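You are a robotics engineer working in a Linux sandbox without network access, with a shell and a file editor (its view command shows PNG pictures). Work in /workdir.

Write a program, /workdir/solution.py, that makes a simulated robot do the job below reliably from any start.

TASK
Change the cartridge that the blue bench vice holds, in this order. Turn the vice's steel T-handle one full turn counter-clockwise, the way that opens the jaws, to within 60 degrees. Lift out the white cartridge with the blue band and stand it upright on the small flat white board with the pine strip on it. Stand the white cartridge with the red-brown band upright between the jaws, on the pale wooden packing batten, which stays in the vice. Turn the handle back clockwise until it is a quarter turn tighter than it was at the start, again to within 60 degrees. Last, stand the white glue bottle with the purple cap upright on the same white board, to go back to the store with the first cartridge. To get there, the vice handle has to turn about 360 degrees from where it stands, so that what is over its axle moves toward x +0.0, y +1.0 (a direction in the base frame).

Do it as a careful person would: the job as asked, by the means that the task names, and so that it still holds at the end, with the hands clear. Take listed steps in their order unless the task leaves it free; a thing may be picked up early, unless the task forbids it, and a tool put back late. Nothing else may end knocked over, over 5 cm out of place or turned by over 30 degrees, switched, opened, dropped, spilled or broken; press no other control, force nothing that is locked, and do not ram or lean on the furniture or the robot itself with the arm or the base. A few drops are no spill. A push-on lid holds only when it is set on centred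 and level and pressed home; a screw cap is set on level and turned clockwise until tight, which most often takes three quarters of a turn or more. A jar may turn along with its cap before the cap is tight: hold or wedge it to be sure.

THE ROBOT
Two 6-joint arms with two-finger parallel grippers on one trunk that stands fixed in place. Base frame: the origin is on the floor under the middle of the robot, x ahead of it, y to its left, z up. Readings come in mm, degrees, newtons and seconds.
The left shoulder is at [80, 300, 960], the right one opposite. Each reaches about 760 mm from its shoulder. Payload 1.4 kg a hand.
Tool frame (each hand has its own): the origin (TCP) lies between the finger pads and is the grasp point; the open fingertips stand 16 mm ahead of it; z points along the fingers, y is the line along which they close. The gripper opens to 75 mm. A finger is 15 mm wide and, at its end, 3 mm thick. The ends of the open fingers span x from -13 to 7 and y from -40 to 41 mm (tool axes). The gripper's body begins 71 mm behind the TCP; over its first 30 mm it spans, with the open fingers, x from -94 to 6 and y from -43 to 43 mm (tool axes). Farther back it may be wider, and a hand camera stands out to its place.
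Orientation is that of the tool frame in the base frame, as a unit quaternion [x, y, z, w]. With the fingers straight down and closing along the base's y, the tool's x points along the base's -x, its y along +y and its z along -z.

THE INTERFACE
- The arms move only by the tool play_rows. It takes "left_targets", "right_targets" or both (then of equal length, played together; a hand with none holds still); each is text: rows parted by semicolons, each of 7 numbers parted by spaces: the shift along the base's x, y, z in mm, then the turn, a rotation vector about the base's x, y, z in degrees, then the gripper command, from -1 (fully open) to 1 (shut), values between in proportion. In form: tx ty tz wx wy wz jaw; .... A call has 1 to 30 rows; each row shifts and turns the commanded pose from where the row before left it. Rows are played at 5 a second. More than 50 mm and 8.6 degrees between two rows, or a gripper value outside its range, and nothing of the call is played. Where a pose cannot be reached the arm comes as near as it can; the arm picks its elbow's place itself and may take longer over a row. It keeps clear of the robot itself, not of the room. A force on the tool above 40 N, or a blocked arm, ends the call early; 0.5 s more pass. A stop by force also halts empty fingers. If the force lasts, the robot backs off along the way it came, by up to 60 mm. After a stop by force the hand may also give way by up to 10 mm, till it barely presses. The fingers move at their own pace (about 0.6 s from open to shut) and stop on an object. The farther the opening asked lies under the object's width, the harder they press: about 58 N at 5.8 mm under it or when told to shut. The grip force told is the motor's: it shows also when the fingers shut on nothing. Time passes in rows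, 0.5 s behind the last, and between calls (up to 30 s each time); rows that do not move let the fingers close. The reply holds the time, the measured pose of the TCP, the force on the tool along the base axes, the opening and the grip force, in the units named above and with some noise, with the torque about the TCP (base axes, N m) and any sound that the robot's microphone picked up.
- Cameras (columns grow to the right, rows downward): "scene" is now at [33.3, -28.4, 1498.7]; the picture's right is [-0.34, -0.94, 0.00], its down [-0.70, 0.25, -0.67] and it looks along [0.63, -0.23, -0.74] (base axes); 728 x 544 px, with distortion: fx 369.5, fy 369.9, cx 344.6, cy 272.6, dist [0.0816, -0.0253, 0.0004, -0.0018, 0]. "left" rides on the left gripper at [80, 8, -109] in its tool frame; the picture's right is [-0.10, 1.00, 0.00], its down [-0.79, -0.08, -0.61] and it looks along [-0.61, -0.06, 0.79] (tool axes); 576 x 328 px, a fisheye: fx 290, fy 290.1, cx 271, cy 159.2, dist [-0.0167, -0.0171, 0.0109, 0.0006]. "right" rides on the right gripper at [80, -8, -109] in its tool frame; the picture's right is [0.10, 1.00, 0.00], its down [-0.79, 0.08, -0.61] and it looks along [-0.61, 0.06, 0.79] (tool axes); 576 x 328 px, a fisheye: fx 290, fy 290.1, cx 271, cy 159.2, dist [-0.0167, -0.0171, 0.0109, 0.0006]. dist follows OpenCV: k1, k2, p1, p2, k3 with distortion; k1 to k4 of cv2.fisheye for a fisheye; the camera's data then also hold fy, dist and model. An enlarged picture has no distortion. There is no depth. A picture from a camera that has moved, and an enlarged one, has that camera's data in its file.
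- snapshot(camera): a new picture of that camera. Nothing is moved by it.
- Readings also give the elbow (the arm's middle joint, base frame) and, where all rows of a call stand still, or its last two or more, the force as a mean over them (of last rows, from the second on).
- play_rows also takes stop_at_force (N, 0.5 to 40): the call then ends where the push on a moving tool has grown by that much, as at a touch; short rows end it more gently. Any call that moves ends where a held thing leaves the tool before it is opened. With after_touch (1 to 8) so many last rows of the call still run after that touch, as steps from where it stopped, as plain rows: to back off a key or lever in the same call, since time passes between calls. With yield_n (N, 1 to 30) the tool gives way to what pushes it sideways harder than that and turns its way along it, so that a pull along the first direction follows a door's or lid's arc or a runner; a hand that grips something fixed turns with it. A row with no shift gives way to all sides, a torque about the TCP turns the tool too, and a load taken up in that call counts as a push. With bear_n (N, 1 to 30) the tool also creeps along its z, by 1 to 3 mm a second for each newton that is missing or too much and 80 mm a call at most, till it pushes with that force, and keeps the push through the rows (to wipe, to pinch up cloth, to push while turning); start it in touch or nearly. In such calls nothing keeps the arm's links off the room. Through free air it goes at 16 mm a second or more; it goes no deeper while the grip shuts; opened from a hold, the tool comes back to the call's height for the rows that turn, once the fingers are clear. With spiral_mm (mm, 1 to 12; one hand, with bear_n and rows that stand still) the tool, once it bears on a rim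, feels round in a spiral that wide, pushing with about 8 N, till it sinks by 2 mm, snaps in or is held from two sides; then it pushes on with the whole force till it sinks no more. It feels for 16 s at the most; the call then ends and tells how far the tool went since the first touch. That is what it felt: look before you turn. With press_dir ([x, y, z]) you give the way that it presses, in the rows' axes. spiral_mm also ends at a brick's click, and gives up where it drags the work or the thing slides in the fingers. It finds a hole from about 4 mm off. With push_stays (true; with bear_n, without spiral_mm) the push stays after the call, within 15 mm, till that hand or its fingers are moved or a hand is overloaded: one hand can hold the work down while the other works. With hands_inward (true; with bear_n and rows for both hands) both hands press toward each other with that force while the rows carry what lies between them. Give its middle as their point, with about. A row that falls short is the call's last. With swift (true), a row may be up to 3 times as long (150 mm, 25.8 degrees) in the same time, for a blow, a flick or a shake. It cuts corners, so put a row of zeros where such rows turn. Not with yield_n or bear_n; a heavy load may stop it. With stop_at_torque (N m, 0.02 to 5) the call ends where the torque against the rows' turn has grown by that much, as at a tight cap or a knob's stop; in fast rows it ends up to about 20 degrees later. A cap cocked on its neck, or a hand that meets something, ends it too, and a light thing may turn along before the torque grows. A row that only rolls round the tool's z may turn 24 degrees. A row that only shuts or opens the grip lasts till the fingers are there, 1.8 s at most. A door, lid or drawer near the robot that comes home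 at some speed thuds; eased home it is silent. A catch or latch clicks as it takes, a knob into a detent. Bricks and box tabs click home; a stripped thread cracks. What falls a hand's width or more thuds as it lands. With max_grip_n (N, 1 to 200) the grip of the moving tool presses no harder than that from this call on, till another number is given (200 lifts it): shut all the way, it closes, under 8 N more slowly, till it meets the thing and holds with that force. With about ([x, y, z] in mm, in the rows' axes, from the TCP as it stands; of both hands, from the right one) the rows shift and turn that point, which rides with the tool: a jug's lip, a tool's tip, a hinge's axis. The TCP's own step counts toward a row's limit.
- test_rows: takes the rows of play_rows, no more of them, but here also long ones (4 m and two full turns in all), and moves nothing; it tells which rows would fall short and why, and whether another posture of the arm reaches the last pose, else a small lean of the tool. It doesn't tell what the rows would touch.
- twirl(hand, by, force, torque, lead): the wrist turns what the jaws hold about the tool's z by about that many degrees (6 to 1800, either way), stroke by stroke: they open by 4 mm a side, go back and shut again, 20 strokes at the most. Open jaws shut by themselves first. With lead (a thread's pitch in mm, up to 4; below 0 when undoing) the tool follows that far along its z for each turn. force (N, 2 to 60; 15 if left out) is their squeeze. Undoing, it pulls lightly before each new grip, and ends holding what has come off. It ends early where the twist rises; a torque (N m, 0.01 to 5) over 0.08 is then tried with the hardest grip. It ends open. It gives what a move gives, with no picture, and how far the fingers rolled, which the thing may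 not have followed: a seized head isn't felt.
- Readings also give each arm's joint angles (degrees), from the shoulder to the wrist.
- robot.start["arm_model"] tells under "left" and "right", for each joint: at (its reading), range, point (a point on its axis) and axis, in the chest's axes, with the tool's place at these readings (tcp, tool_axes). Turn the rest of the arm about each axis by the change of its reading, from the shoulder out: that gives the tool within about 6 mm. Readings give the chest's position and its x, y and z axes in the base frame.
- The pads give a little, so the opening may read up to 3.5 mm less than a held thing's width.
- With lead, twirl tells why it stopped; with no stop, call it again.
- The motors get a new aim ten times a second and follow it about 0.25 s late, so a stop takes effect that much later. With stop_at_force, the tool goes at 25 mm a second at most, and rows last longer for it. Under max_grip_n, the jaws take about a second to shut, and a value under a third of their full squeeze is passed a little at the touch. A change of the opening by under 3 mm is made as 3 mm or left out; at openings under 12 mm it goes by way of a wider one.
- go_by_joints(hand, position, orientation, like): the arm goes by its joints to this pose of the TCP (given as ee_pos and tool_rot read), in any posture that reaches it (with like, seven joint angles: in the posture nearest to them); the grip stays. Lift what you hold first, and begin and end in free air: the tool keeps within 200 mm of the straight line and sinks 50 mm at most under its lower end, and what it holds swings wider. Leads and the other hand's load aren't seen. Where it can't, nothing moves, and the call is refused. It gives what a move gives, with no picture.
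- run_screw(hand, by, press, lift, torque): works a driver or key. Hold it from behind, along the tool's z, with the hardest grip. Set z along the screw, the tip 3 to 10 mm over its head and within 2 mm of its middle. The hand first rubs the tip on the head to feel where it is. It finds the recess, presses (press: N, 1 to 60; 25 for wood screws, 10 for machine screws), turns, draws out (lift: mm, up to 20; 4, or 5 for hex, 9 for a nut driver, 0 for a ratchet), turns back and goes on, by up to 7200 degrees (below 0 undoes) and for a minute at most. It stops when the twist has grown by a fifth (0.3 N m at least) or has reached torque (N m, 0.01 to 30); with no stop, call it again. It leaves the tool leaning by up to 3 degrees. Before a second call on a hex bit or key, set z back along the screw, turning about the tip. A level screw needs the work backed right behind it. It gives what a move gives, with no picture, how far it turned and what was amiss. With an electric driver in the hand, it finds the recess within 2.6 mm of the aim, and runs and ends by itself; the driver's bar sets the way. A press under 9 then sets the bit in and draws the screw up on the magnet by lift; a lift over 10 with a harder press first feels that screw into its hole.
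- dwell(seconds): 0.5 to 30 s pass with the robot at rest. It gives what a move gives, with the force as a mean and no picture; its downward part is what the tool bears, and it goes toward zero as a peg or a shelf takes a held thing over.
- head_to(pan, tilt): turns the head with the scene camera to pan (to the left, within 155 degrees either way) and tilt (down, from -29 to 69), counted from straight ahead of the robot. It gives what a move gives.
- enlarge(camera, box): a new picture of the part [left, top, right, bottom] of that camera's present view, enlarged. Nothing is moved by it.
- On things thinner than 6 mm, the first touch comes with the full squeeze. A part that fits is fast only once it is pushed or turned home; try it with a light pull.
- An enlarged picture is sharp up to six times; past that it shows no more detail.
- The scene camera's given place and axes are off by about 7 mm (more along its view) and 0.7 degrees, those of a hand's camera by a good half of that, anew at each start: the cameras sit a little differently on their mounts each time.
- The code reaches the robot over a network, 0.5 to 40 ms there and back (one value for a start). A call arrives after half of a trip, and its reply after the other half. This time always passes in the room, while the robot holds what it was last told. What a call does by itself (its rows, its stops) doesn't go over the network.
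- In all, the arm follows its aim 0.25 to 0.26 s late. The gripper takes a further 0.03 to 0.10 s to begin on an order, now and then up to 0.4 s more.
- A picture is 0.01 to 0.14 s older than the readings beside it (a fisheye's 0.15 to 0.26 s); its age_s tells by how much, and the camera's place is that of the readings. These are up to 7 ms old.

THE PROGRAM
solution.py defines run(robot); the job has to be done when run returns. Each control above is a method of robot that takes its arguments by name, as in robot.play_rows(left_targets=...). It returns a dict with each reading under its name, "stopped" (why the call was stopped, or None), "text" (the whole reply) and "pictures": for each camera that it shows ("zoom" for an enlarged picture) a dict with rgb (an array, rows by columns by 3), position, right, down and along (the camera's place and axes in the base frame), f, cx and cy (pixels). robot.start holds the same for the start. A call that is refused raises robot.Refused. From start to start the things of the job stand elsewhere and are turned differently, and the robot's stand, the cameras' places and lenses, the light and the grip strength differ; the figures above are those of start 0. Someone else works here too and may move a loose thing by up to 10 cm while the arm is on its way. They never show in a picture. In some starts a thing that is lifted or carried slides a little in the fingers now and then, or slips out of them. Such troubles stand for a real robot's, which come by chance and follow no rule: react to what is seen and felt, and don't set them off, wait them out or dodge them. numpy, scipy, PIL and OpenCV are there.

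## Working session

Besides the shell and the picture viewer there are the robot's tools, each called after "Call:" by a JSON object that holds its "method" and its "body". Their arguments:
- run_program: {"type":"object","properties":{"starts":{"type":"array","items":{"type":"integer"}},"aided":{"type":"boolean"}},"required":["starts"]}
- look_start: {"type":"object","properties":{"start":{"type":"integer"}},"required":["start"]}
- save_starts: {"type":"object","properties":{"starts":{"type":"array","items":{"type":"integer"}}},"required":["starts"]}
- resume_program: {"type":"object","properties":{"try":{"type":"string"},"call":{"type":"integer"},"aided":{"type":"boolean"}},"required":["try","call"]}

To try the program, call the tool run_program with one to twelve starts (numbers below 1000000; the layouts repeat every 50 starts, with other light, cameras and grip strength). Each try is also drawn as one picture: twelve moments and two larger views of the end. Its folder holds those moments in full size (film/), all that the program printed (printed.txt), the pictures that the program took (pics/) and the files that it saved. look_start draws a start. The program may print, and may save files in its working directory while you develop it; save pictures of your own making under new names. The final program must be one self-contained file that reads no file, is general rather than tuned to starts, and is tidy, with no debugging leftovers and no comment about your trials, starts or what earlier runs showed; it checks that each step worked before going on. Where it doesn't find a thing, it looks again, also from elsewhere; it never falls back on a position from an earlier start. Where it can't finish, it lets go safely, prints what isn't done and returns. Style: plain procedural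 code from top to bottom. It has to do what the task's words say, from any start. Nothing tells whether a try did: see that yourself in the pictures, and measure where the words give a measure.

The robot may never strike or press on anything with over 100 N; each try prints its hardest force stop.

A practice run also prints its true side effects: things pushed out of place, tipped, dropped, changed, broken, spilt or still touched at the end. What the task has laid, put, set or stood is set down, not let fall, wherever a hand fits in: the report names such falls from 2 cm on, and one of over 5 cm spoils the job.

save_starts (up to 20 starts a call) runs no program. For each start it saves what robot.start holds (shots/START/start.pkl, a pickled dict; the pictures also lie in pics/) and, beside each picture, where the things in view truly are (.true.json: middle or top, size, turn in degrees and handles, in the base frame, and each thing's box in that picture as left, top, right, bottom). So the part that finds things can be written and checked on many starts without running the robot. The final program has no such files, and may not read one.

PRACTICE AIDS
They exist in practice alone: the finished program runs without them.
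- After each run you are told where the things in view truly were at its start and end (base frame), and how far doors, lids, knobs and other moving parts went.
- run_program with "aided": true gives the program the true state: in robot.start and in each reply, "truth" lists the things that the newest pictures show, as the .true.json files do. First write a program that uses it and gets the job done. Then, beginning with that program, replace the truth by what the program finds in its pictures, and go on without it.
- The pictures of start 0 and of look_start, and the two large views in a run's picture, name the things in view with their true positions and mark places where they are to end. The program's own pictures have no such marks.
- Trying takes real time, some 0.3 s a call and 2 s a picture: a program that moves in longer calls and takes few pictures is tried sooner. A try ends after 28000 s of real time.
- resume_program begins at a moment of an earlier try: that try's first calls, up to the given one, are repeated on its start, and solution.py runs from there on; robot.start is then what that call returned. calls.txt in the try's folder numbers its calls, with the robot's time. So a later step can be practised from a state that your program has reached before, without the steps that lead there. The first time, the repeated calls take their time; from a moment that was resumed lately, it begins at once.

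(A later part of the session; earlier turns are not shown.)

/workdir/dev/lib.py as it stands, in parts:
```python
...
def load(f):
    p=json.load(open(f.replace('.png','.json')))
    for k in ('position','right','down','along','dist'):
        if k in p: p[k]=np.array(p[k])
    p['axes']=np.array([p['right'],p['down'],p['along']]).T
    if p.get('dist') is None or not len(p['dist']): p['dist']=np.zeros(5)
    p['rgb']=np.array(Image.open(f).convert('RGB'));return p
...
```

```bash
cd /workdir && cat parts/70_handle.py parts/62_models.py; cat dev/dbg.py dev/sum.sh dev/calls.py
```

```text
# ---------------------------------------------------------------- the handle
# The fingers pinch one knob from both sides of the bar's plane, so that it turns in them like a crank pin.

KNOB_PINCH = np.array([-7.0, 0.0, -4.0])
KNOB_OPENING, KNOB_BACK_OFF = 50.0, 65.0
ANGLE_STEP, MOST_CRANK_FORCE = 5.0, 24.0
AXIAL_PUSHES = (0.0, 3.0, 6.0)  # N along the screw, to send the soft joints past the robot's own stand


def crank_joints(hand, frame, angles, rot, back_off=0.0):
    return solve_joints(hand, knob_at(frame, angles) - rot @ (KNOB_PINCH + back_off * UP), rot)


def crank_force(frame, angles, force, axial):
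    return force * unit(knob_at(frame, angles + 1) - knob_at(frame, angles - 1)) + axial * frame[1][:, 0]


def sent_room(hand, q, force):
    """Room from the robot's own body and the joints' ends in the pose to which the arm is sent to exert a force."""
    led = q + joint_lead(hand, q, KNOB_PINCH, force)
    return np.minimum(clearance(hand, led, [], 22.0), 25 + 2.5 * joint_room(led))


def stroke_room(job, hand, rot, angles):
    """Least room that the hand has on a stroke from each of the knob angles to each later one."""
    offset, force = job["handle error"][hand][:3], np.sign(angles[1] - angles[0]) * (job["crank force"] + 3)
    vice = (job["vice"][0] + offset, job["vice"][1])
    hub, screw = vice[0] + vice[1] @ HUB, vice[1][:, 0]
    blockers = obstacles(job, hand, ("handle",), offset) + [("rod", hub - 4 * screw, hub + 4 * screw, 17.0),
                                                            ("rod", hub, hub + 100 * screw, 8.0),
                                                            ("rod", hub, knob_at(vice, angles + 180)[:, None], 10.0)]
    q, away = crank_joints(hand, vice, angles, rot), crank_joints(hand, vice, angles, rot, KNOB_BACK_OFF)
    sent = np.max([sent_room(hand, q, crank_force(vice, angles, force, axial)) for axial in AXIAL_PUSHES], 0)
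    turning = np.min([clearance(hand, q, blockers, 22.0), 2.5 * joint_room(q), sent + 4], 0)
    leaving = np.min([clearance(hand, q, blockers, KNOB_OPENING) + 4, clearance(hand, away, blockers, KNOB_OPENING),
                      4 * joint_room(away) + 6], 0)
    later = np.triu(np.ones((len(angles), len(angles)), bool))
    return np.minimum(np.minimum.accumulate(np.where(later, turning, np.inf), 1), np.minimum.outer(leaving, leaving))


def plan_stroke(job, remaining, shunned):
    """Hand, lean, orientation, start and end angle of the first of the roomiest strokes that make up the remaining turn.

    Shunned are hands and leans that have just failed."""
    sign, half_turn = np.sign(remaining), int(180 / ANGLE_STEP)
    count = max(int(round(abs(remaining) / ANGLE_STEP)), 1)
    first = sign * (sign * job["handle"] % ANGLE_STEP - 180)
    angles = first + sign * np.arange(0, 360, ANGLE_STEP)
    phase = int(round(sign * (job["handle"] - first) / ANGLE_STEP))
    stances = [(hand, lean, aim(heading(job["vice"][1][:, 0]) + facing, 90.0 + lean))
               for hand in SIDE for facing in (-90, 90) for lean in range(-72, 73, 8)]
    stances = [stance for stance in stances if joint_room(crank_joints(stance[0], job["vice"], angles, stance[2])).max() > 4]
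    rooms = np.array([stroke_room(job, hand, rot, angles) for hand, _, rot in stances]).reshape(-1, len(angles), len(angles))
    costs = np.where(rooms > -2, 60 + 0.6 * np.maximum(28 - rooms, 0) ** 2, np.inf)
    costs += np.reshape([0.4 * abs(lean) + 100 * ((hand, lean) in shunned) for hand, lean, _ in stances], (-1, 1, 1))
    cheapest = costs.min(0, initial=np.inf)
    to_go, best = np.zeros(count + 1), None
    for done in range(count - 1, -1, -1):
        to_go[done], best = min((cheapest[a, b] + to_go[done + b - a], (a, b))
                                for a in range((phase + done) % half_turn, len(angles), half_turn)
                                for b in range(a + 1, min(len(angles), a + count - done + 1)))
    if np.isinf(to_go[0]):
        raise Trouble("no hand can follow the handle round")
    return *stances[costs[:, best[0], best[1]].argmin()], angles[best[0]], angles[best[1]]


def crank(job, hand, start, end):
    """Carries the pinched knob round from one angle toward another, with as much force as that takes."""
    sign = np.sign(end - start)
    tcp, rot = pose(job, hand)
    frame = (job["vice"][0] + tcp + rot @ KNOB_PINCH - knob_at(job["vice"], start), job["vice"][1])

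    def send(begin, goal, force):
        leg = crank_joints(hand, frame, np.linspace(begin, goal, 8), rot)
        forces = [crank_force(frame, goal, sign * force, axial) for axial in AXIAL_PUSHES]
        roomy = max(forces, key=lambda pushed: min(sent_room(hand, leg[-1], pushed)[0], 18))
        return follow(job, hand, [leg], (14.0, 3.0), roomy)

    job["push"][hand] = (KNOB_PINCH, np.zeros(3))
    sent, now, force, enough, stalls, stopped = start, start, 0.8 * job["crank force"], [], 0, None
    while sign * (end - now) > 4 and stalls < 2 and not stopped:
        goal = now + sign * min(24.0 if enough else 12.0, abs(end - now))
        stopped = send(sent, goal, force)
        if opening(job, hand) < 8:
            stopped = "the knob has slipped out"
            break
        tcp, held = pose(job, hand)
        arm = (tcp + held @ KNOB_PINCH - frame[0]) @ frame[1] - HUB
        reached = goal + wrap(np.degrees(np.arctan2(arm[1], arm[2])) - goal)
        most = min(np.median(enough) + 14, MOST_CRANK_FORCE) if enough else MOST_CRANK_FORCE
        if sign * (reached - now) > 8:
            enough.append(force)
        stalls = stalls + 1 if sign * (reached - now) < 3 and force >= most else 0
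        lead = joint_lead(hand, joints(job, hand), KNOB_PINCH, crank_force(frame, goal, 1.0, 0.0))
        mm_per_newton = 1000 * np.radians(lead) @ (lead * JOINT_SPRING)
        force = np.clip(force + 0.8 * sign * np.radians(goal - reached) * KNOB_RADIUS / mm_per_newton, 0, most)
        job["handle"] += reached - now
        sent, now = goal, reached
        note('   crank',round(goal),round(reached,1),'f',round(force,1),'r',round(np.hypot(arm[1],arm[2]),1),'u',round(arm[0],1),job["push"][hand][1]@frame[1][:,0]) #DEBUG
    if stopped:
        job["push"][hand] = (KNOB_PINCH, np.zeros(3))
    else:
        send(sent, now, 0.0)
    job["crank force"] = np.median(enough) if enough else job["crank force"]
    return not stopped and not stalls


def pinch_pose(job, angle, rot, error, back_off):
    """The pose by a hand's readings in which it pinches a knob, or stands back from that."""
    knob = knob_at(job["vice"], angle) - SCREW_LEAD * job["handle"] / 360 * job["vice"][1][:, 0]
    rot = spin(error[3:]) @ rot
    return knob + error[:3] - rot @ (KNOB_PINCH + back_off * UP), rot


def stroke(job, hand, rot, start, end):
    """Pinches the knob at one angle and cranks it to another; tells whether that went smoothly."""
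    error, thought, smooth = job["handle error"][hand], job["handle"], False
    job["jaw"][hand], job["offset"][hand] = KNOB_OPENING, error[:3]
    ready = pinch_pose(job, start, rot, error, KNOB_BACK_OFF)
    if joint_room(solve_joints(hand, *ready)) < 0:
        ready = pinch_pose(job, start, rot, error * [1, 1, 1, 0, 0, 0], KNOB_BACK_OFF)
    travel(job, hand, solve_joints(hand, *ready), obstacles(job, hand, offset=error[:3]))
    settle_at(job, hand, *ready, 5.0)
    seen = see_by_hand(job, hand, "vice", lambda angle: placed(vice_model(thought + angle), *job["vice"]), error, 1.0)
    if seen is None:
        return False
    error, correction = seen[0], np.clip(seen[1], -8, 8)
    job["handle error"][hand], job["offset"][hand] = error, error[:3]
    job["handle"], start = thought + correction, start + correction
    move_to(job, hand, *pinch_pose(job, start, rot, error, 0.7 * KNOB_BACK_OFF))
    if not move_to(job, hand, *pinch_pose(job, start, rot, error, 0.0)):
        settle_at(job, hand, *pinch_pose(job, start, rot, error, 0.0), 3.0)
        if 14 < set_jaws(job, hand, 0.0) < 24:
            note('  pinched', opening(job, hand), joints(job, hand)) #DEBUG
            smooth = crank(job, hand, start, end + correction * (abs(end - start) < 15))
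        set_jaws(job, hand, KNOB_OPENING)
    tcp, rot = pose(job, hand)
    move_to(job, hand, tcp - KNOB_BACK_OFF * rot[:, 2], rot, force=np.zeros(3))
    return smooth


def turn_handle(job, by):
    """Turns the handle till it is seen at an angle from its start, counted the way that opens the jaws."""
    target, busy, shunned = job["handle at first"] + by, None, []
    for _ in range(40):
        before = job["handle"]
        there = abs(target - before) < (20 if len(shunned) < 2 else 45)
        if there and busy is None:
            return
        if len(shunned) > 4:
            break
        if not there:
            hand, lean, rot, start, end = plan_stroke(job, target - before, shunned)
            if busy not in (None, hand):
                park(job, busy)
            busy = hand
            note('stroke', hand, lean, start, end, before) #DEBUG
            if stroke(job, hand, rot, start, end):
                shunned = []
                continue
        park(job, busy)
        busy = None
        see_handle(job)
        if not there:
            shunned = shunned + [(hand, lean)] if abs(job["handle"] - before) < 15 else []
    raise Trouble("the handle doesn't get to its angle")


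# ---------------------------------------------------------------- what the things look like

def vice_model(angle):
    """The vice in its own frame, with the handle at an angle; the last four solids are the handle's bar and knobs."""
    along_screw, along_bar = turn(1, 90.0).T, turn(0, -angle).T
    bar, knob = lathe((13, 5.5), (77.5, 5.5)), lathe((77.5, 5.5), (80.5, 10.5), (85, 10.5), (90.5, 5))
    handle = [(lathe((-12.5, 15), (12.5, 15)) @ along_screw, STEEL), (lathe((12.5, 7), (132.5, 7)) @ along_screw, BLACK)]
    handle += [((corners * [1, 1, side]) @ along_bar, STEEL) for side in (1, -1) for corners in (bar, knob)]
    jaw = [(slab((-53.5, -89.5, 760), (-32.5, 89.5, 860), 3), VICE_BLUE), (slab((-32.5, -90, 793), (-23, 90, 860)), PINE)]
    jaw += [(lathe((-104, 7.5), (-53.5, 7.5)) @ along_screw + [0, 65.5 * side, 785.5], STEEL) for side in (1, -1)]
    fixed = [(slab((24.5, -89.5, 790), (38.5, 89.5, 860)), VICE_BLUE), (slab((-22, -130, 793), (23, 130, BATTEN_TOP)), PINE),
             (slab((-115.5, -84.5, 755.5), (-97.5, 84.5, 805.5), 3), VICE_BLUE)]
    return fixed + placed(jaw + placed(handle, HUB), np.array([-SCREW_LEAD * angle / 360, 0, 0]))


def board_model():
    return [(slab((-100, -150, BENCH_TOP), (100, 150, BOARD_TOP)), WHITE),
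            (slab((-22, -110, BOARD_TOP), (22, 110, BOARD_TOP + 18)), PINE)]


def thing_model(name):
    """A loose thing with its foot at the origin; the bottle's long side lies along x."""
    if name == "bottle":
        ring = lathe((0, 1))
        body = [np.sign(ring) * np.abs(ring) ** 0.6 * [a, b, 0] + z * UP
                for z, a, b in ((0, 30.5, 19), (4.5, 32.5, 20.5), (95, 32.5, 20.5), (108, 25, 16.5))]
        return [(np.vstack(body + [lathe((131, 12))]), WHITE), (lathe((131.5, 14.5), (147, 14.5)), PURPLE),
                (lathe((147, 7.5), (175, 3)), PURPLE)]
    band = BAND_BLUE if name == "blue" else BAND_RED
    return [(lathe((0, 24.3), (146.5, 24.3)), WHITE), (lathe((146.5, 24.3), (204.2, 24.3)), band),
            (lathe((204.2, 24.3), (215, 24.3), (221.2, 8)), WHITE), (lathe((221.2, 7.8), (235, 7.8)), WHITE)]


def finger_model(width):
    """The fingers in the tool frame."""
    tip, middle = slab((-8, 0.3, 16), (5, 2.2, 16)), slab((-28, 0.3, -15), (6, 8.6, -15))
    root = slab((-63, 0.3, -52), (6.5, 24.5, -52))
    return [((np.vstack(sections) + [0, width / 2, 0]) * [1, side, 1], BLACK)
            for side in (1, -1) for sections in ((tip, middle), (middle, root))]


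def palm_model(front):
    return [(slab((-94, -80, -100), (14, 80, front)), None)]


def arm_model(hand, q):
    """The arm up to the gripper's body, as solids that hide things."""
    centres, radii, links = arm_balls(hand, q, 0.0)
    groups = [links == 0, links == 1, links == 2]
    groups += [np.isin(np.arange(len(links)), [k for k, ball in enumerate(ARM_BALLS) if ball[0] == 3 and side * ball[1] > 0])
               for side in (1, -1)]
    ball = slab((-1, -1, -1), (1, 1, 1), 0.6)
    return [((centres[0, group, None] + radii[group, None, None] * ball).reshape(-1, 3), None) for group in groups]

import pickle,time
LOG=[];NOTES=[]
np.set_printoptions(precision=1,suppress=True,linewidth=200)
def fmt(x):
    if isinstance(x,(float,np.floating)): return '%.2f'%x
    if isinstance(x,tuple) and len(x) and all(isinstance(y,(int,float,np.floating)) for y in x): return str(np.array(x,float))
    return str(x)
def note(*a):
    NOTES.append((len(LOG),a))
    with open('notes.txt','a') as f: f.write('%d '%len(LOG)+' '.join(fmt(x) for x in a)+'\n')
_act=act
def act(job,control,**k):
    r=_act(job,control,**k)
    state={a:(dict(b) if isinstance(b,dict) else b) for a,b in job.items() if a not in('robot','reading')}
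    LOG.append((control,k,{a:b for a,b in r.items() if a!='pictures'},None,state))
    if r.get('stopped'): note('STOP',r['stopped'])
    if r.get('sound') or 'thud' in r.get('text',''): note('SOUND',[l for l in r['text'].split('\n') if 'sound' in l.lower() or 'thud' in l])
    return r
_run=run
def run(robot):
    t0=time.process_time()
    try: _run(robot)
    finally:
        note('cpu',time.process_time()-t0);pickle.dump(LOG,open('log.pkl','wb'));pickle.dump(NOTES,open('notes.pkl','wb'))
for d in "$@"; do echo "== $d $(cat $d/printed.txt)"; cut -c1-170 $d/notes.txt | grep -E "again|gripped|held|slide|stands off|lifted|SOUND|STOP|False$|^[0-9]+ (blue|red|bottle)" | grep -v "hand .* vice" | sed "s/np.float64//g; s/'//g; s/\(\.[0-9]\)[0-9]\{4,\}/\1/g; s/  */ /g"; done
import pickle,sys,numpy as np
np.set_printoptions(precision=1,suppress=True,linewidth=220)
run,hand,a,b=sys.argv[1],sys.argv[2],int(sys.argv[3]),int(sys.argv[4])
L=pickle.load(open(run+'/log.pkl','rb'))
for i in range(a-1,b):
    c,k,r,_,st=L[i]
    if c!='play_rows': print(i+1,c);continue
    rows=np.array([[float(x) for x in t.split()] for t in list(k.values())[0].split(';')])
    print(i+1,'%.1f'%r['time_s'],'n%d'%len(rows),rows[:,:6].sum(0),'|',np.array(r[hand+'_ee_pos']),'F',np.array(r[hand+'_ft_force']),'q',np.array(r[hand+'_joint angles'])[[0,1,3,4,5,6]],'w',r[hand+'_gripper_width'],r[hand+'_grasp_force'],(r['stopped'] or '')[:60],[l for l in r['text'].split('\n') if 'heard' in l])
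```

```bash
cd /workdir && ls runs | tail -40; python3 dev/calls.py runs/034_start41 left 600 650; python3 dev/calls.py runs/034_start41 right 600 650 | head -5; awk '$1>=595 && $1<=650' runs/034_start41/notes.txt | cut -c1-260
```

```text
030_start138
030_start38
030_start83
030_start88
031_start138
031_start81
031_start82
032_start122
032_start127
032_start133
032_start138
032_start188
032_start238
032_start80
032_start81
032_start87
032_start89
033_start40
033_start41
033_start42
033_start43
033_start44
033_start45
033_start46
033_start47
033_start48
033_start49
034_start40
034_start41
034_start46
035_start40
036_start40
037_start40
038_start40
039_start40
040_start40
041_start40
042_start40
043_start40
044_start46
600 enlarge
601 1034.4 n26 [ 589.2 -431.5 -239.5   -2.7   -3.5  -66.4] | [ 509.9  291.6 1000.6] F [-4.   2.2 -1.7] q [ 13.   12.8  97.8  29.5 132.8  38.5] w 75.0 0.0  []
602 snapshot
603 1036.1 n4 [  2.1   0.9 -22.   -0.1  -0.5   0.3] | [516.  290.7 983.4] F [ 0.5 -0.7  2. ] q [ 12.9  13.9 100.9  24.1 132.8  38.9] w 75.0 0.1  []
604 1043.3 n28 [-591.8  427.8  246.1   -2.9   -2.6   66. ] | [ -77.3  721.4 1223.4] F [0.5 2.2 3.2] q [-107.7    9.7   54.1   56.4   90.8   -0.1] w 75.0 0.1  []
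605 head_to
606 enlarge
607 head_to
608 enlarge
609 head_to
610 enlarge
611 head_to
612 enlarge
613 1060.0 n26 [ 589.1 -428.6 -224.9   -2.1   -4.2  -66.3] | [ 510.9  291.  1000.8] F [-3.2  2.1 -1.6] q [ 13.   12.7  98.   28.9 132.7  38.7] w 75.0 0.1  []
614 snapshot
615 1061.8 n5 [ 35.7  13.8 -24.1  -0.9  -3.1   0.1] | [545.3 302.3 977.6] F [-4.   0.  -0.2] q [ 10.4  18.4  98.   18.6 131.3  36.3] w 75.0 0.0  []
616 snapshot
617 1063.7 n5 [ 37.8  40.4 -31.7  -0.7  -0.3  -0.1] | [585.1 340.9 948.3] F [-1.5 -0.3  0.9] q [  4.1  26.2  94.7  10.  125.8  31.3] w 75.0 0.1  []
618 1064.9 n3 [-1.6  1.5 -1.9  0.2  0.3  0.3] | [585.4 342.  948.6] F [-1.7 -0.2  0.5] q [  4.   26.2  94.8   9.8 125.8  31.3] w 75.0 0.1  []
619 1066.0 n3 [-1.9  0.6 -2.2  0.2  0.4  0.1] | [584.8 342.1 946.4] F [ 1.6 -1.   2. ] q [  4.1  26.2  95.2   9.4 125.9  31.2] w 75.0 0.0  []
620 1067.5 n3 [0. 0. 0. 0. 0. 0.] | [584.6 345.4 947.4] F [-1.9 -0.8  0.5] q [  3.9  26.2  95.2   9.2 126.5  31. ] w 45.2 59.8  []
621 1068.9 n3 [0. 0. 0. 0. 0. 0.] | [584.6 345.5 947.4] F [-1.9 -0.9  0.6] q [  3.9  26.2  95.2   9.2 126.5  31. ] w 57.3 0.0  []
622 1070.2 n3 [0. 0. 0. 0. 0. 0.] | [584.3 345.8 947.5] F [ 0.3 -0.5  1.6] q [  3.9  26.3  95.2   9.2 126.7  30.9] w 45.9 60.7  []
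623 1072.8 n9 [10.6  0.7 59.9  0.3 -4.9  0.8] | [586.3 345.6 972.2] F [ 1.6  0.8 -4.7] q [  3.9  25.6  89.9  15.9 126.8  31. ] w 45.8 59.7  []
624 1074.3 n5 [-1.  -0.8  8.5 -0.  -0.5 -0. ] | [586.8 344.4 985.9] F [ 6.3 -0.6 -2.5] q [  4.   24.9  88.1  17.9 126.8  31.2] w 45.2 56.6  []
625 1079.7 n24 [  26.6 -103.9   29.1    6.7   -0.4  -78.1] | [ 614.1  242.4 1026.1] F [ 1.5  0.  -1.1] q [ -1.8  28.   76.1  22.1  58.4 -18.9] w 45.2 55.5  []
626 1081.6 n7 [ -0.8   2.2 -17.3  -0.5   2.1   0.1] | [ 612.7  245.4 1011.3] F [0.6 0.  0.3] q [ -2.1  29.1  76.6  22.3  58.3 -18.9] w 45.2 55.7  []
627 snapshot
628 head_to
629 enlarge
630 head_to
631 enlarge
632 1086.4 n6 [ -2.6 -13.2   1.5  -0.5  -0.2  -0.2] | [ 610.8  234.3 1003.7] F [ 1.7  0.2 -1.7] q [ -1.   29.1  78.3  20.6  58.4 -17.8] w 45.2 56.2  []
633 1087.9 n5 [-0.8 -1.5  7.1  0.3 -0.5  0.3] | [ 611.3  233.2 1006.9] F [ 5.9  0.2 -1.3] q [ -0.8  29.   77.8  21.1  58.9 -17.7] w 45.2 55.4  []
634 1089.5 n5 [-1.1 -0.6  4.4  0.1 -0.4  0.1] | [ 610.1  232.2 1009.1] F [ 5.4  0.9 -0.9] q [ -0.7  28.6  78.1  21.1  59.1 -17.7] w 45.2 56.5  []
635 1091.0 n5 [-0.1  0.2  2.6  0.1 -0.3  0.1] | [ 609.9  232.  1013. ] F [ 8.5  0.3 -0.6] q [ -0.6  28.5  77.3  21.9  59.1 -17.7] w 45.2 56.1  []
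636 1093.5 n10 [ 11.5  10.4 -41.6   0.1  -0.3   0.2] | [617.7 240.8 978.9] F [ 0.3 -0.4 -1.9] q [ -1.6  30.2  83.3  13.1  58.8 -18. ] w 45.2 55.6  []
637 1095.1 n5 [ 1.9  1.1 -6.4 -0.   0.8 -0.3] | [620.5 241.2 976.2] F [ 1.8  0.6 -0.3] q [ -1.6  31.3  81.7  14.2  58.6 -18.5] w 45.2 56.0  []
638 1096.6 n5 [-0.3  0.8 -4.2 -0.2  0.4 -0.1] | [620.2 242.  972.3] F [ 1.  -1.1 -1. ] q [ -1.7  31.5  82.3  13.6  58.5 -18.4] w 45.2 55.7  []
639 1098.5 n7 [ -5.7   1.2 -16.6   0.2   3.1   0.4] | [618.4 242.6 966.5] F [-1.   0.2  0.2] q [ -1.8  31.9  82.5  14.   58.4 -18.5] w 45.2 56.3  []
640 1100.5 n7 [ -6.5   1.2 -15.9   0.3   3.    0.4] | [618.4 242.6 965.4] F [-0.7 -0.6  3.1] q [ -1.8  32.1  82.3  14.2  58.4 -18.5] w 45.2 55.3  []
641 1102.7 n3 [0. 0. 0. 0. 0. 0.] | [618.4 241.3 966.9] F [-0.4  0.5  0.2] q [ -1.7  32.   82.3  14.2  58.4 -18.5] w 75.0 0.1  []
642 1104.4 n6 [-60.   41.3  43.8  -0.1  -0.6   0.2] | [556.2 285.8 990.8] F [4.4 1.1 0.5] q [ -7.9  19.6  92.7  21.1  54.7 -22.8] w 75.0 0.1  []
643 1110.6 n27 [-632.3  432.7  238.8    8.2    2.7  141.1] | [ -76.7  722.2 1230.5] F [ 1.  -1.  -3.8] q [-108.2   10.8   50.9   58.    89.1   -1.2] w 75.0 0.1  []
644 head_to
645 enlarge
646 head_to
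647 enlarge
648 head_to
649 enlarge
650 head_to
600 enlarge
601 1034.4 n26 [ 589.2 -431.5 -239.5   -2.7   -3.5  -66.4] | [ -75.5 -720.3 1234.8] F [-0.5 -1.  -0.8] q [-108.1   11.2   49.1   59.4   89.6    0.5] w 49.7 0.0  []
602 snapshot
603 1036.1 n4 [  2.1   0.9 -22.   -0.1  -0.5   0.3] | [ -75.5 -720.3 1234.8] F [-0.4 -0.5 -0.9] q [-108.1   11.2   49.1   59.4   89.5    0.5] w 49.7 0.0  []
604 1043.3 n28 [-591.8  427.8  246.1   -2.9   -2.6   66. ] | [ -75.4 -720.1 1235.6] F [-0.5 -2.   0.7] q [-108.1   11.2   49.1   59.4   89.5    0.5] w 49.7 0.1  []
596 stands blue [679.  178.8 877. ] [  0.3   0.1 -14.1] 0.50 True
598 stands red [666.1  -9.6 823. ] [1.9 2.3 2.4] 0.50 True
600 stands bottle [566.7 342.3 860. ] [-0.1 -0.1 46.6] 0.47 True
600 bottle {'merit': np.float64(42.79302685818194), 'hand': 'left', 'pitch': 34.0, 'yaw': np.float64(42.25323115450958), 'slope': 34, 'spot': (-1, 105)}
602 hand left bottle [23.7 -0.5 12.7 -1.2 -2.9  0.1  5. ] 0.40 True
606 board [723.8 221.1  44.6] [723.8 221.4  44.4] 0.65
608 stands blue [679.2 178.8 877. ] [-0.2 -0.2 -5.4] 0.50 True
610 stands red [668.   -7.2 823. ] [-0.4  0.3  0.5] 0.51 True
612 stands bottle [566.7 342.1 860. ] [ 0.2  0.1 46.8] 0.47 True
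612 bottle {'merit': np.float64(42.77242193694431), 'hand': 'left', 'pitch': 34.0, 'yaw': np.float64(42.26325618222986), 'slope': 34, 'spot': (-1, 105)}
614 hand left bottle [18.8 -2.  12.4 -1.  -3.1 -1.   3.3] 0.40 True
616 hand left bottle [18.7  2.7 14.9 -1.3 -3.3 -1.   0.3] 0.27 True
622   again 45.20 45.90
622   gripped 45.90 [ -3.9  26.3  95.2   9.2  36.7 -30.9] 42.26 46.81
624    lifted [ 1.3 -0.2  3.3]
624  carry bottle [604.6 251.6 877. ] -34.63 31 2
626    off [-0.2  1.1  1.7]
627 sag 40 -9.00
627 hover bottle left (array([61.7,  4.2, 38.3]), array([[-0.5, -0. ,  0.9],
629 held left bottle [18.7  2.7 14.9] [15.8 -9.5 17.5 -2.1  3.6] 0.62
631 board [723.8 221.4  44.4] [723.6 221.   44.6] 0.53
635    off [-0.5 -0.5  0.8]
638    off [ 0.7 -0.1  1.1]
639    lower 15.74 5.80 1.32
640    lower 15.77 1.10 -0.66
640    stands off [-2.6  0.4 -1.8]
645 board [723.8 221.4  44.4] [723.5 221.4  44.6] 0.66
647 stands blue [679.  178.6 877. ] [ 0.2  0.3 -7.7] 0.51 True
649 stands red [667.6  -6.9 823. ] [ 0.4 -0.3  1. ] 0.52 True
```

```bash
cd /workdir && ls runs/034_start41 runs/034_start41/pics | tail -30; ls runs/034_start41/pics | wc -l; sed -n '608,660p' runs/034_start41/calls.txt | cut -c1-150; cat dev/mont.py
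```

```text
717_zoom.json
717_zoom.png
719_left.json
719_left.png
720_left.json
720_left.png
723_zoom.json
723_zoom.png
725_right.json
725_right.png
726_right.json
726_right.png
729_left.json
729_left.png
730_left.json
730_left.png
733_zoom.json
733_zoom.png
735_right.json
735_right.png
736_right.json
736_right.png
739_left.json
739_left.png
740_left.json
740_left.png
744_right.json
744_right.png
745_right.json
745_right.png
322
608 1046.0 s enlarge
609 1047.6 s head_to
610 1047.6 s enlarge
611 1049.4 s head_to
612 1049.5 s enlarge
613 1060.0 s play_rows
614 1060.0 s snapshot
615 1061.8 s play_rows
616 1061.9 s snapshot
617 1063.7 s play_rows
618 1064.9 s play_rows
619 1066.0 s play_rows
620 1067.5 s play_rows
621 1068.9 s play_rows
622 1070.2 s play_rows
623 1072.8 s play_rows
624 1074.3 s play_rows
625 1079.7 s play_rows
626 1081.6 s play_rows
627 1081.6 s snapshot
628 1082.8 s head_to
629 1082.8 s enlarge
630 1084.3 s head_to
631 1084.3 s enlarge
632 1086.4 s play_rows
633 1087.9 s play_rows
634 1089.5 s play_rows
635 1091.0 s play_rows
636 1093.5 s play_rows
637 1095.1 s play_rows
638 1096.6 s play_rows
639 1098.5 s play_rows
640 1100.5 s play_rows
641 1102.7 s play_rows
642 1104.4 s play_rows
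643 1110.6 s play_rows
644 1111.6 s head_to
645 1111.6 s enlarge
646 1113.1 s head_to
647 1113.2 s enlarge
648 1114.8 s head_to
649 1114.8 s enlarge
650 1116.6 s head_to
651 1116.6 s enlarge
652 1119.4 s head_to
653 1119.4 s snapshot
654 1120.9 s head_to
655 1121.0 s snapshot
656 1122.9 s head_to
657 1122.9 s snapshot
658 1124.6 s head_to
659 1124.7 s enlarge
660 1127.8 s head_to
import sys
from PIL import Image
def mont(fs,out,cols=3,scale=1.0):
    ims=[Image.open(f).convert('RGB') if isinstance(f,str) else f for f in fs]
    ims=[i.resize((int(i.size[0]*scale),int(i.size[1]*scale)),Image.LANCZOS) for i in ims]
    w=max(i.size[0] for i in ims);h=max(i.size[1] for i in ims)
    W=Image.new('RGB',(w*min(cols,len(ims)),h*((len(ims)+cols-1)//cols)))
    for k,i in enumerate(ims): W.paste(i,((k%cols)*w,(k//cols)*h))
    W.save(out)
if __name__=='__main__': mont(sys.argv[3:],'/workdir/v/a.png',int(sys.argv[1]),float(sys.argv[2]))
```

```bash
cd /workdir && P=runs/034_start41/pics; ls $P | grep -E "^6[12345]" | grep png; python3 dev/mont.py 3 0.9 $P/612_zoom.png $P/614_left.png $P/616_left.png $P/627_left.png $P/629_zoom.png $P/645_zoom.png
```

```text
620_right.png
640_zoom.png
643_zoom.png
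645_zoom.png
647_zoom.png
649_zoom.png
651_left.png
655_zoom.png
657_zoom.png
659_zoom.pngTraceback (most recent call last):
  File "/workdir/dev/mont.py", line 10, in <module>
    if __name__=='__main__': mont(sys.argv[3:],'/workdir/v/a.png',int(sys.argv[1]),float(sys.argv[2]))
                             ~~~~^^^^^^^^^^^^^^^^^^^^^^^^^^^^^^^^^^^^^^^^^^^^^^^^^^^^^^^^^^^^^^^^^^^^^
  File "/workdir/dev/mont.py", line 4, in mont
    ims=[Image.open(f).convert('RGB') if isinstance(f,str) else f for f in fs]
         ~~~~~~~~~~^^^
    fp = builtins.open(filename, "rb")
FileNotFoundError: [Errno 2] No such file or directory: 'runs/034_start41/pics/612_zoom.png'
```

View /workdir/v/a.png

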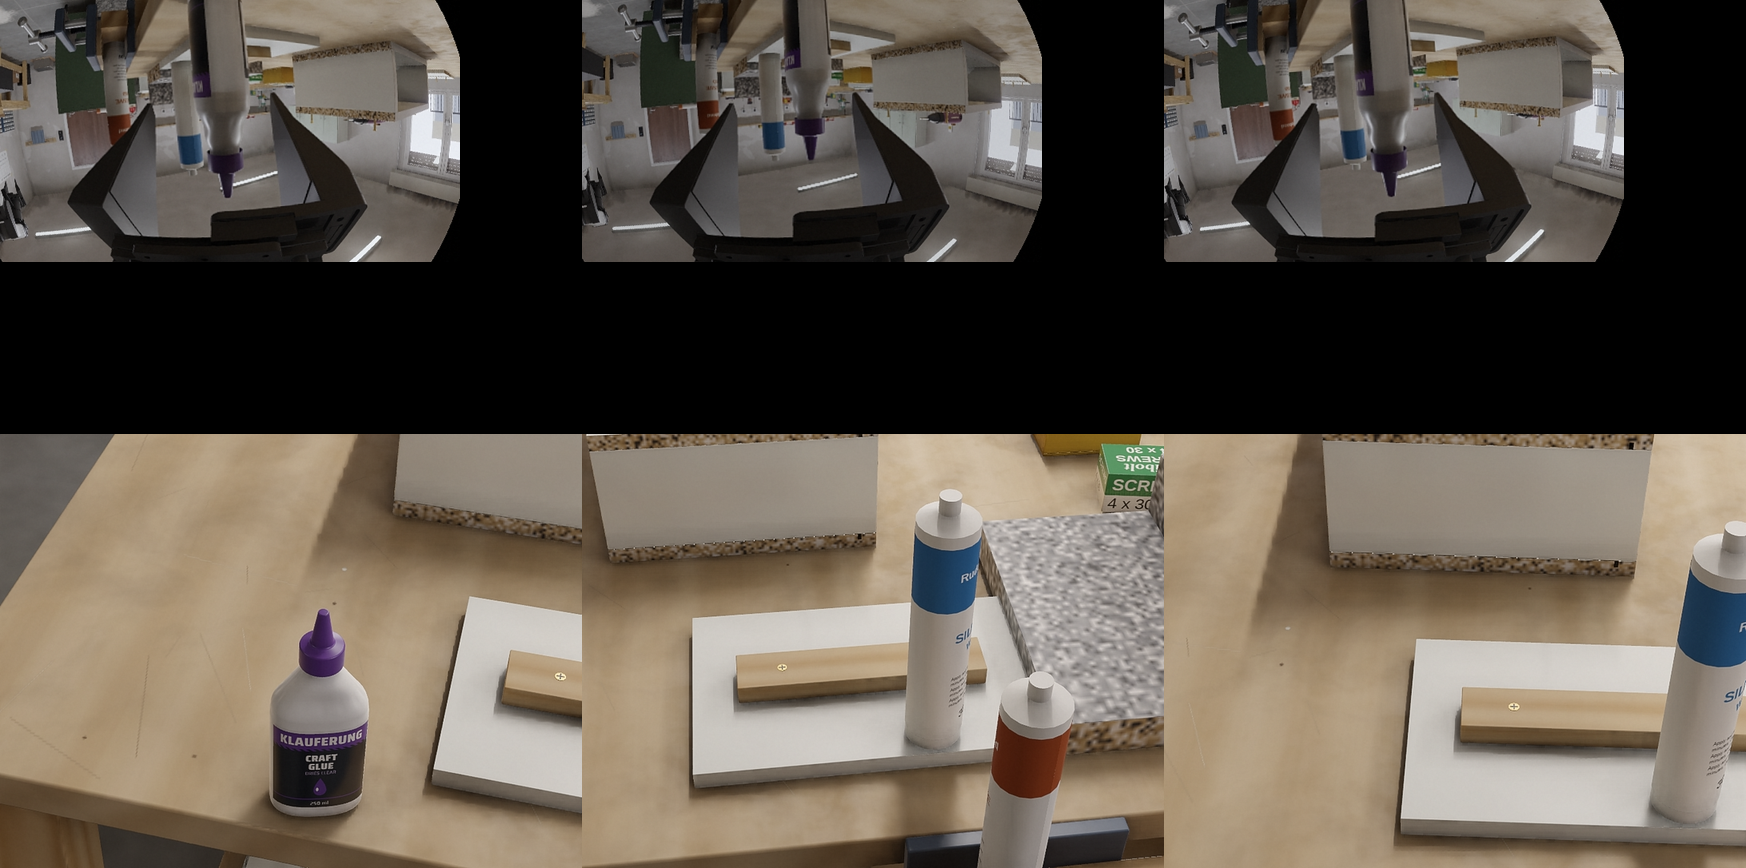

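```bash
cd /workdir && P=runs/034_start41/pics; ls $P | grep png | tr '\n' ' ' | tail -c 1500; echo; cat $P/640_zoom.json | head -c 700; ls runs/034_start41 runs/034_start41/film
```

```text
ng 201_zoom.png 203_zoom.png 205_zoom.png 207_scene.png 209_scene.png 211_zoom.png 213_scene.png 215_scene.png 217_scene.png 219_zoom.png 221_scene.png 223_left.png 224_left.png 227_zoom.png 229_zoom.png 232_zoom.png 234_zoom.png 236_zoom.png 238_scene.png 240_scene.png 242_zoom.png 244_scene.png 246_scene.png 248_scene.png 250_zoom.png 252_scene.png 254_left.png 255_left.png 258_zoom.png 262_left.png 264_left.png 270_left.png 272_zoom.png 298_left.png 300_zoom.png 334_left.png 336_zoom.png 359_left.png 361_zoom.png 384_left.png 386_zoom.png 395_zoom.png 397_zoom.png 399_zoom.png 401_zoom.png 404_scene.png 406_zoom.png 408_left.png 410_left.png 419_left.png 422_zoom.png 452_left.png 454_zoom.png 475_left.png 477_zoom.png 516_left.png 518_zoom.png 540_zoom.png 542_zoom.png 544_zoom.png 546_zoom.png 548_left.png 550_left.png 559_left.png 561_zoom.png 579_zoom.png 581_zoom.png 584_zoom.png 586_zoom.png 590_right.png 602_right.png 620_right.png 640_zoom.png 643_zoom.png 645_zoom.png 647_zoom.png 649_zoom.png 651_left.png 655_zoom.png 657_zoom.png 659_zoom.png 661_zoom.png 663_left.png 665_left.png 677_left.png 679_zoom.png 681_zoom.png 695_zoom.png 697_zoom.png 699_zoom.png 701_zoom.png 703_scene.png 705_scene.png 707_scene.png 709_zoom.png 711_scene.png 713_scene.png 715_scene.png 717_zoom.png 719_left.png 720_left.png 723_zoom.png 725_right.png 726_right.png 729_left.png 730_left.png 733_zoom.png 735_right.png 736_right.png 739_left.png 740_left.png 744_right.png 745_right.png 
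{"position": [34.5, -14.0, 1495.1], "right": [-0.1712, -0.9852, 0.0], "down": [-0.7608, 0.1322, -0.6354], "along": [0.626, -0.1088, -0.7722], "f": 1657.2, "cx": 366.6, "cy": 274.4, "age_s": 0.025}runs/034_start41:
calls.txt
film
film.png
log.pkl
notes.pkl
notes.txt
pics
printed.txt
solution.py

runs/034_start41/film:
00_0s.png
01_45s.png
02_155s.png
03_248s.png
04_338s.png
05_393s.png
06_601s.png
07_785s.png
08_967s.png
09_1119s.png
10_1129s.png
11_1208s.png
```

```bash
cd /workdir && P=runs/034_start41/pics; python3 dev/mont.py 3 0.9 $P/661_zoom.png $P/663_left.png $P/665_left.png $P/677_left.png $P/679_zoom.png $P/695_zoom.png
```

```text
(no output)
```

View /workdir/v/a.png

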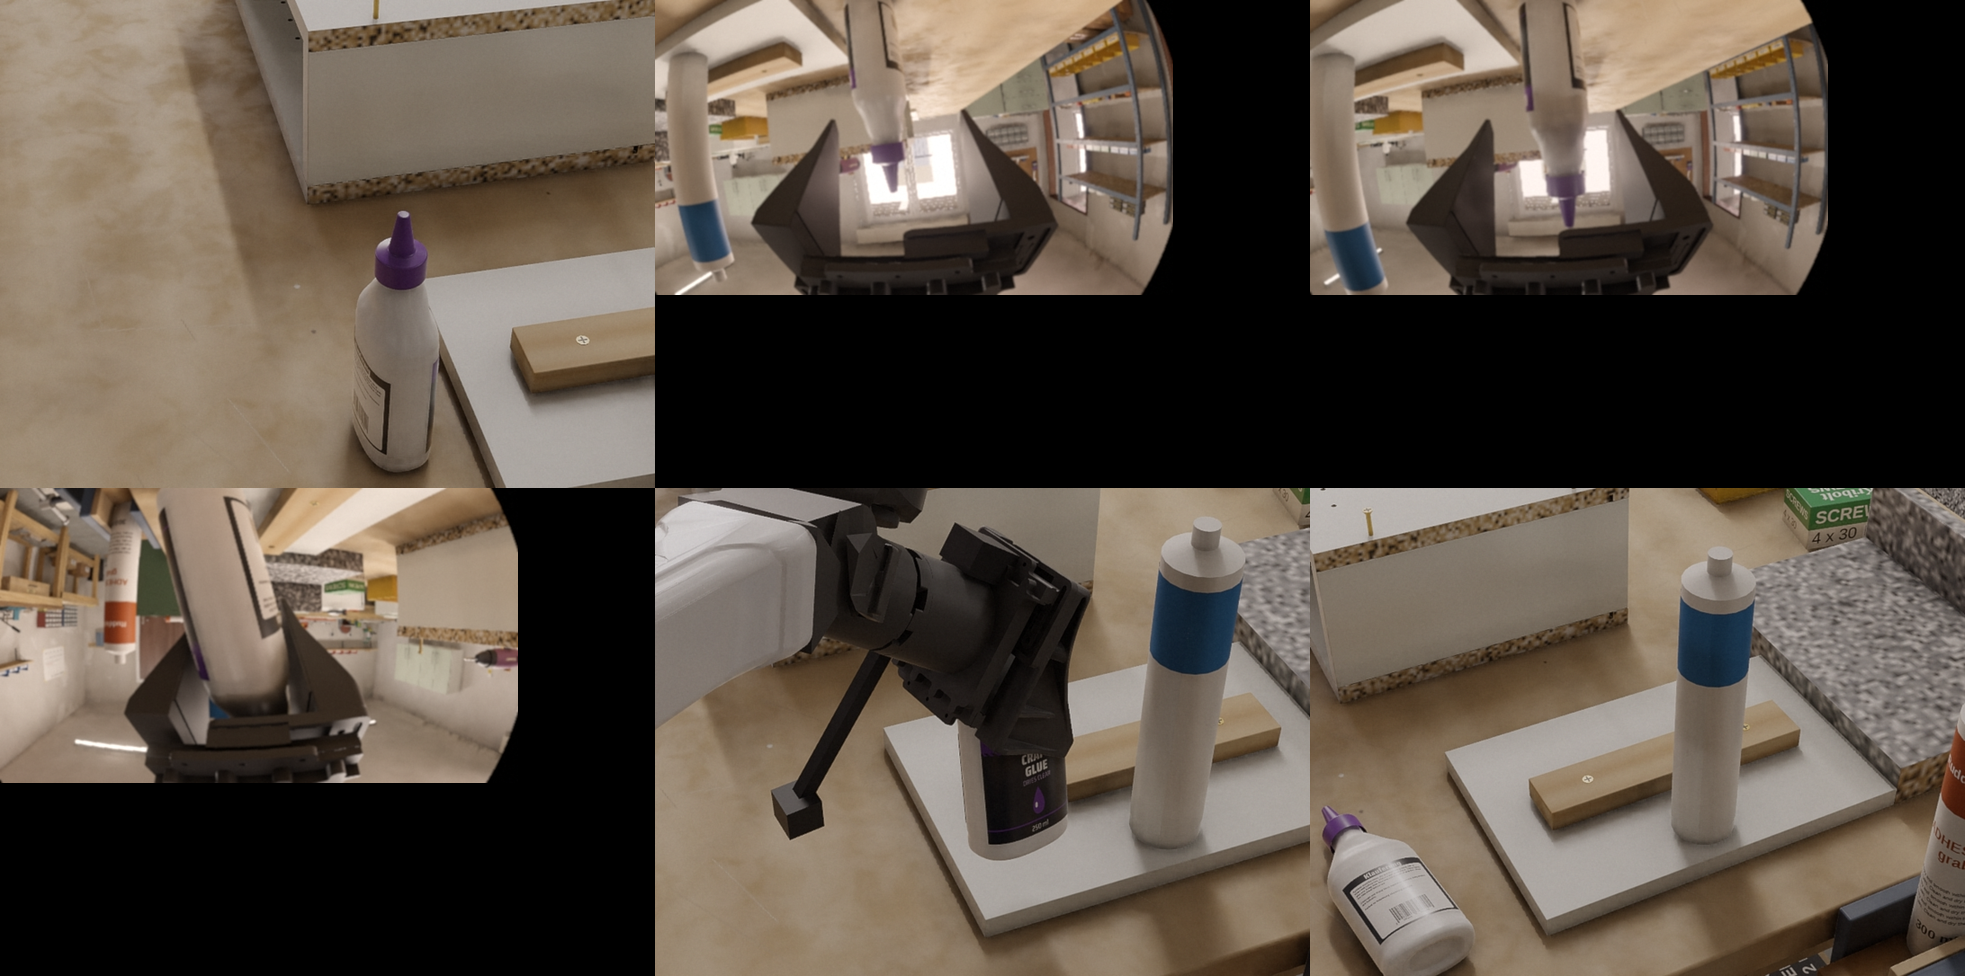

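```bash
cd /workdir && cat > solution.py <<'E'
import numpy as np
def show(robot,tag):
    r=robot.snapshot(camera="scene")
    for t in r["truth"]:
        if 'bottle' in str(t).lower()[:200] or 'glue' in str(t).lower()[:200]: print(tag,t)
    robot.snapshot(camera="left")
    robot.enlarge(camera="scene",box=[250,170,450,320])
def run(robot):
    show(robot,'held')
    r=robot.play_rows(left_targets="0 0 0 0 0 0 -1;0 0 0 0 0 0 -1;0 0 0 0 0 0 -1")
    show(robot,'open')
    for k in range(4):
        r=robot.play_rows(left_targets="-7.5 5.2 5.5 0 0 0 -1;-7.5 5.2 5.5 0 0 0 -1;0 0 0 0 0 0 -1")
        print(r['left_ee_pos'])
        show(robot,'back%d'%k)
E
```

```text
(no output)
```

Call:
{"method": "resume_program", "body": {"try": "034_start41", "call": 640, "aided": true}}

```text
start 41: the program ran to its end; ended at 1108 s after 23 calls; force stops 0; side effects: wood glue tipped; picture: runs/045_start41/film.png
truly, at the start (base frame, mm): vice handle middle [574.0, -148.0, 777.0], turned to 720.0 degrees (shut 0.0, open 4900.0); silicone cartridge middle [672.0, -20.0, 940.0], turned 45.0 degrees; cleated board middle [737.0, 211.0, 868.0], turned 135.0 degrees; adhesive cartridge middle [493.0, 278.0, 977.0], turned -11.0 degrees; pale batten middle [687.0, -35.0, 808.0], turned 45.0 degrees; glue bottle middle [578.0, 337.0, 947.0], turned 50.0 degrees; vice jaw middle [659.0, -62.0, 813.0], slid to 6.0 (shut -2.0, open 55.0); pine cleat middle [737.0, 211.0, 886.0], turned 135.0 degrees
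truly, at the end (base frame, mm): vice handle middle [574.0, -147.0, 777.0], turned to 804.1 degrees (shut 0.0, open 4900.0); silicone cartridge middle [688.0, 169.0, 994.0], turned 97.0 degrees; cleated board middle [737.0, 211.0, 868.0], turned 135.0 degrees; adhesive cartridge middle [673.0, -19.0, 940.0], turned -105.0 degrees; pale batten middle [698.0, -45.0, 808.0], turned 45.0 degrees; glue bottle middle [594.0, 320.0, 885.0], turned -40.0 degrees; left cleat screw middle [687.0, 260.0, 884.0], slid to 26.0 (shut -1.0, open 27.0); pine cleat middle [737.0, 211.0, 886.0], turned 135.0 degrees; right cleat screw middle [786.0, 161.0, 884.0], slid to 26.0 (shut -1.0, open 27.0); front right carcass screw middle [791.0, 480.0, 1023.0], slid to 0.0 (shut -1.0, open 23.0); back right carcass screw middle [918.0, 352.0, 1023.0], slid to 0.0 (shut -1.0, open 23.0); vice jaw middle [659.0, -62.0, 813.0], slid to 6.9 (shut -2.0, open 55.0)
truly, parts that move: vice handle turns from 0 (shut) to 4900 (open) degrees: 720 at the start, 368.1 to 804.1 on the way, 804.1 at the end; vice jaw slides from -2 (shut) to 55 (open) mm: 6 at the start, 2.1 to 6.9 on the way, 6.9 at the end; back right carcass screw slides from -1 (shut) to 23 (open) mm: 0 at the start, 0 to 0 on the way, 0 at the end; front right carcass screw slides from -1 (shut) to 23 (open) mm: 0 at the start, 0 to 0 on the way, 0 at the end; right cleat screw slides from -1 (shut) to 27 (open) mm: 26 at the start, 26 to 26 on the way, 26 at the end; left cleat screw slides from -1 (shut) to 27 (open) mm: 26 at the start, 26 to 26 on the way, 26 at the end
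held {'name': 'glue bottle', 'centre': [612.0, 250.0, 966.0], 'size': [66.0, 42.0, 175.0], 'yaw': -28.0, 'tilt': 18, 'foot_top_z': [873.0, 1060.0]}
open {'name': 'glue bottle', 'centre': [614.0, 261.0, 965.0], 'size': [66.0, 42.0, 175.0], 'yaw': -41.0, 'tilt': 22, 'foot_top_z': [875.0, 1055.0]}
[601.9, 253.9, 957.8]
back0 {'name': 'glue bottle', 'centre': [612.0, 264.0, 964.0], 'size': [66.0, 42.0, 175.0], 'yaw': -43.0, 'tilt': 23, 'foot_top_z': [875.0, 1054.0]}
[588.3, 264.3, 968.9]
back1 {'name': 'glue bottle', 'centre': [615.0, 267.0, 964.0], 'size': [66.0, 42.0, 175.0], 'yaw': -36.0, 'tilt': 25, 'foot_top_z': [875.0, 1053.0]}
[572.9, 275.5, 980.2]
back2 {'name': 'glue bottle', 'centre': [619.0, 273.0, 962.0], 'size': [66.0, 42.0, 175.0], 'yaw': -16.0, 'tilt': 31, 'foot_top_z': [872.0, 1052.0]}
[556.8, 285.4, 990.6]
back3 {'name': 'glue bottle', 'centre': [597.0, 324.0, 889.0], 'size': [66.0, 42.0, 175.0], 'yaw': -18.0, 'tilt': 99, 'foot_top_z': [839.0, 939.0]}
```

```bash
cd /workdir && python3 - <<'E'
import pickle
L=pickle.load(open('runs/034_start41/log.pkl','rb'))
calls=[L[i][1] for i in range(616,626)]
src='''import numpy as np
CALLS=%r
def show(robot,tag):
    r=robot.snapshot(camera="scene")
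    for t in r["truth"]:
        if 'glue' in t['name']: print(tag,t)
    r=robot.snapshot(camera="left")
    for t in r["truth"]:
        if 'glue' in t['name']: print(tag,'h',t)
    robot.enlarge(camera="scene",box=[250,170,450,320])
def run(robot):
    show(robot,'616')
    for i,k in enumerate(CALLS):
        r=robot.play_rows(**k)
        print(617+i,r['left_ee_pos'],r['left_tool_rot'],r['left_gripper_width'])
        show(robot,str(617+i))
'''%calls
open('solution.py','w').write(src)
E
```

```text
(no output)
```

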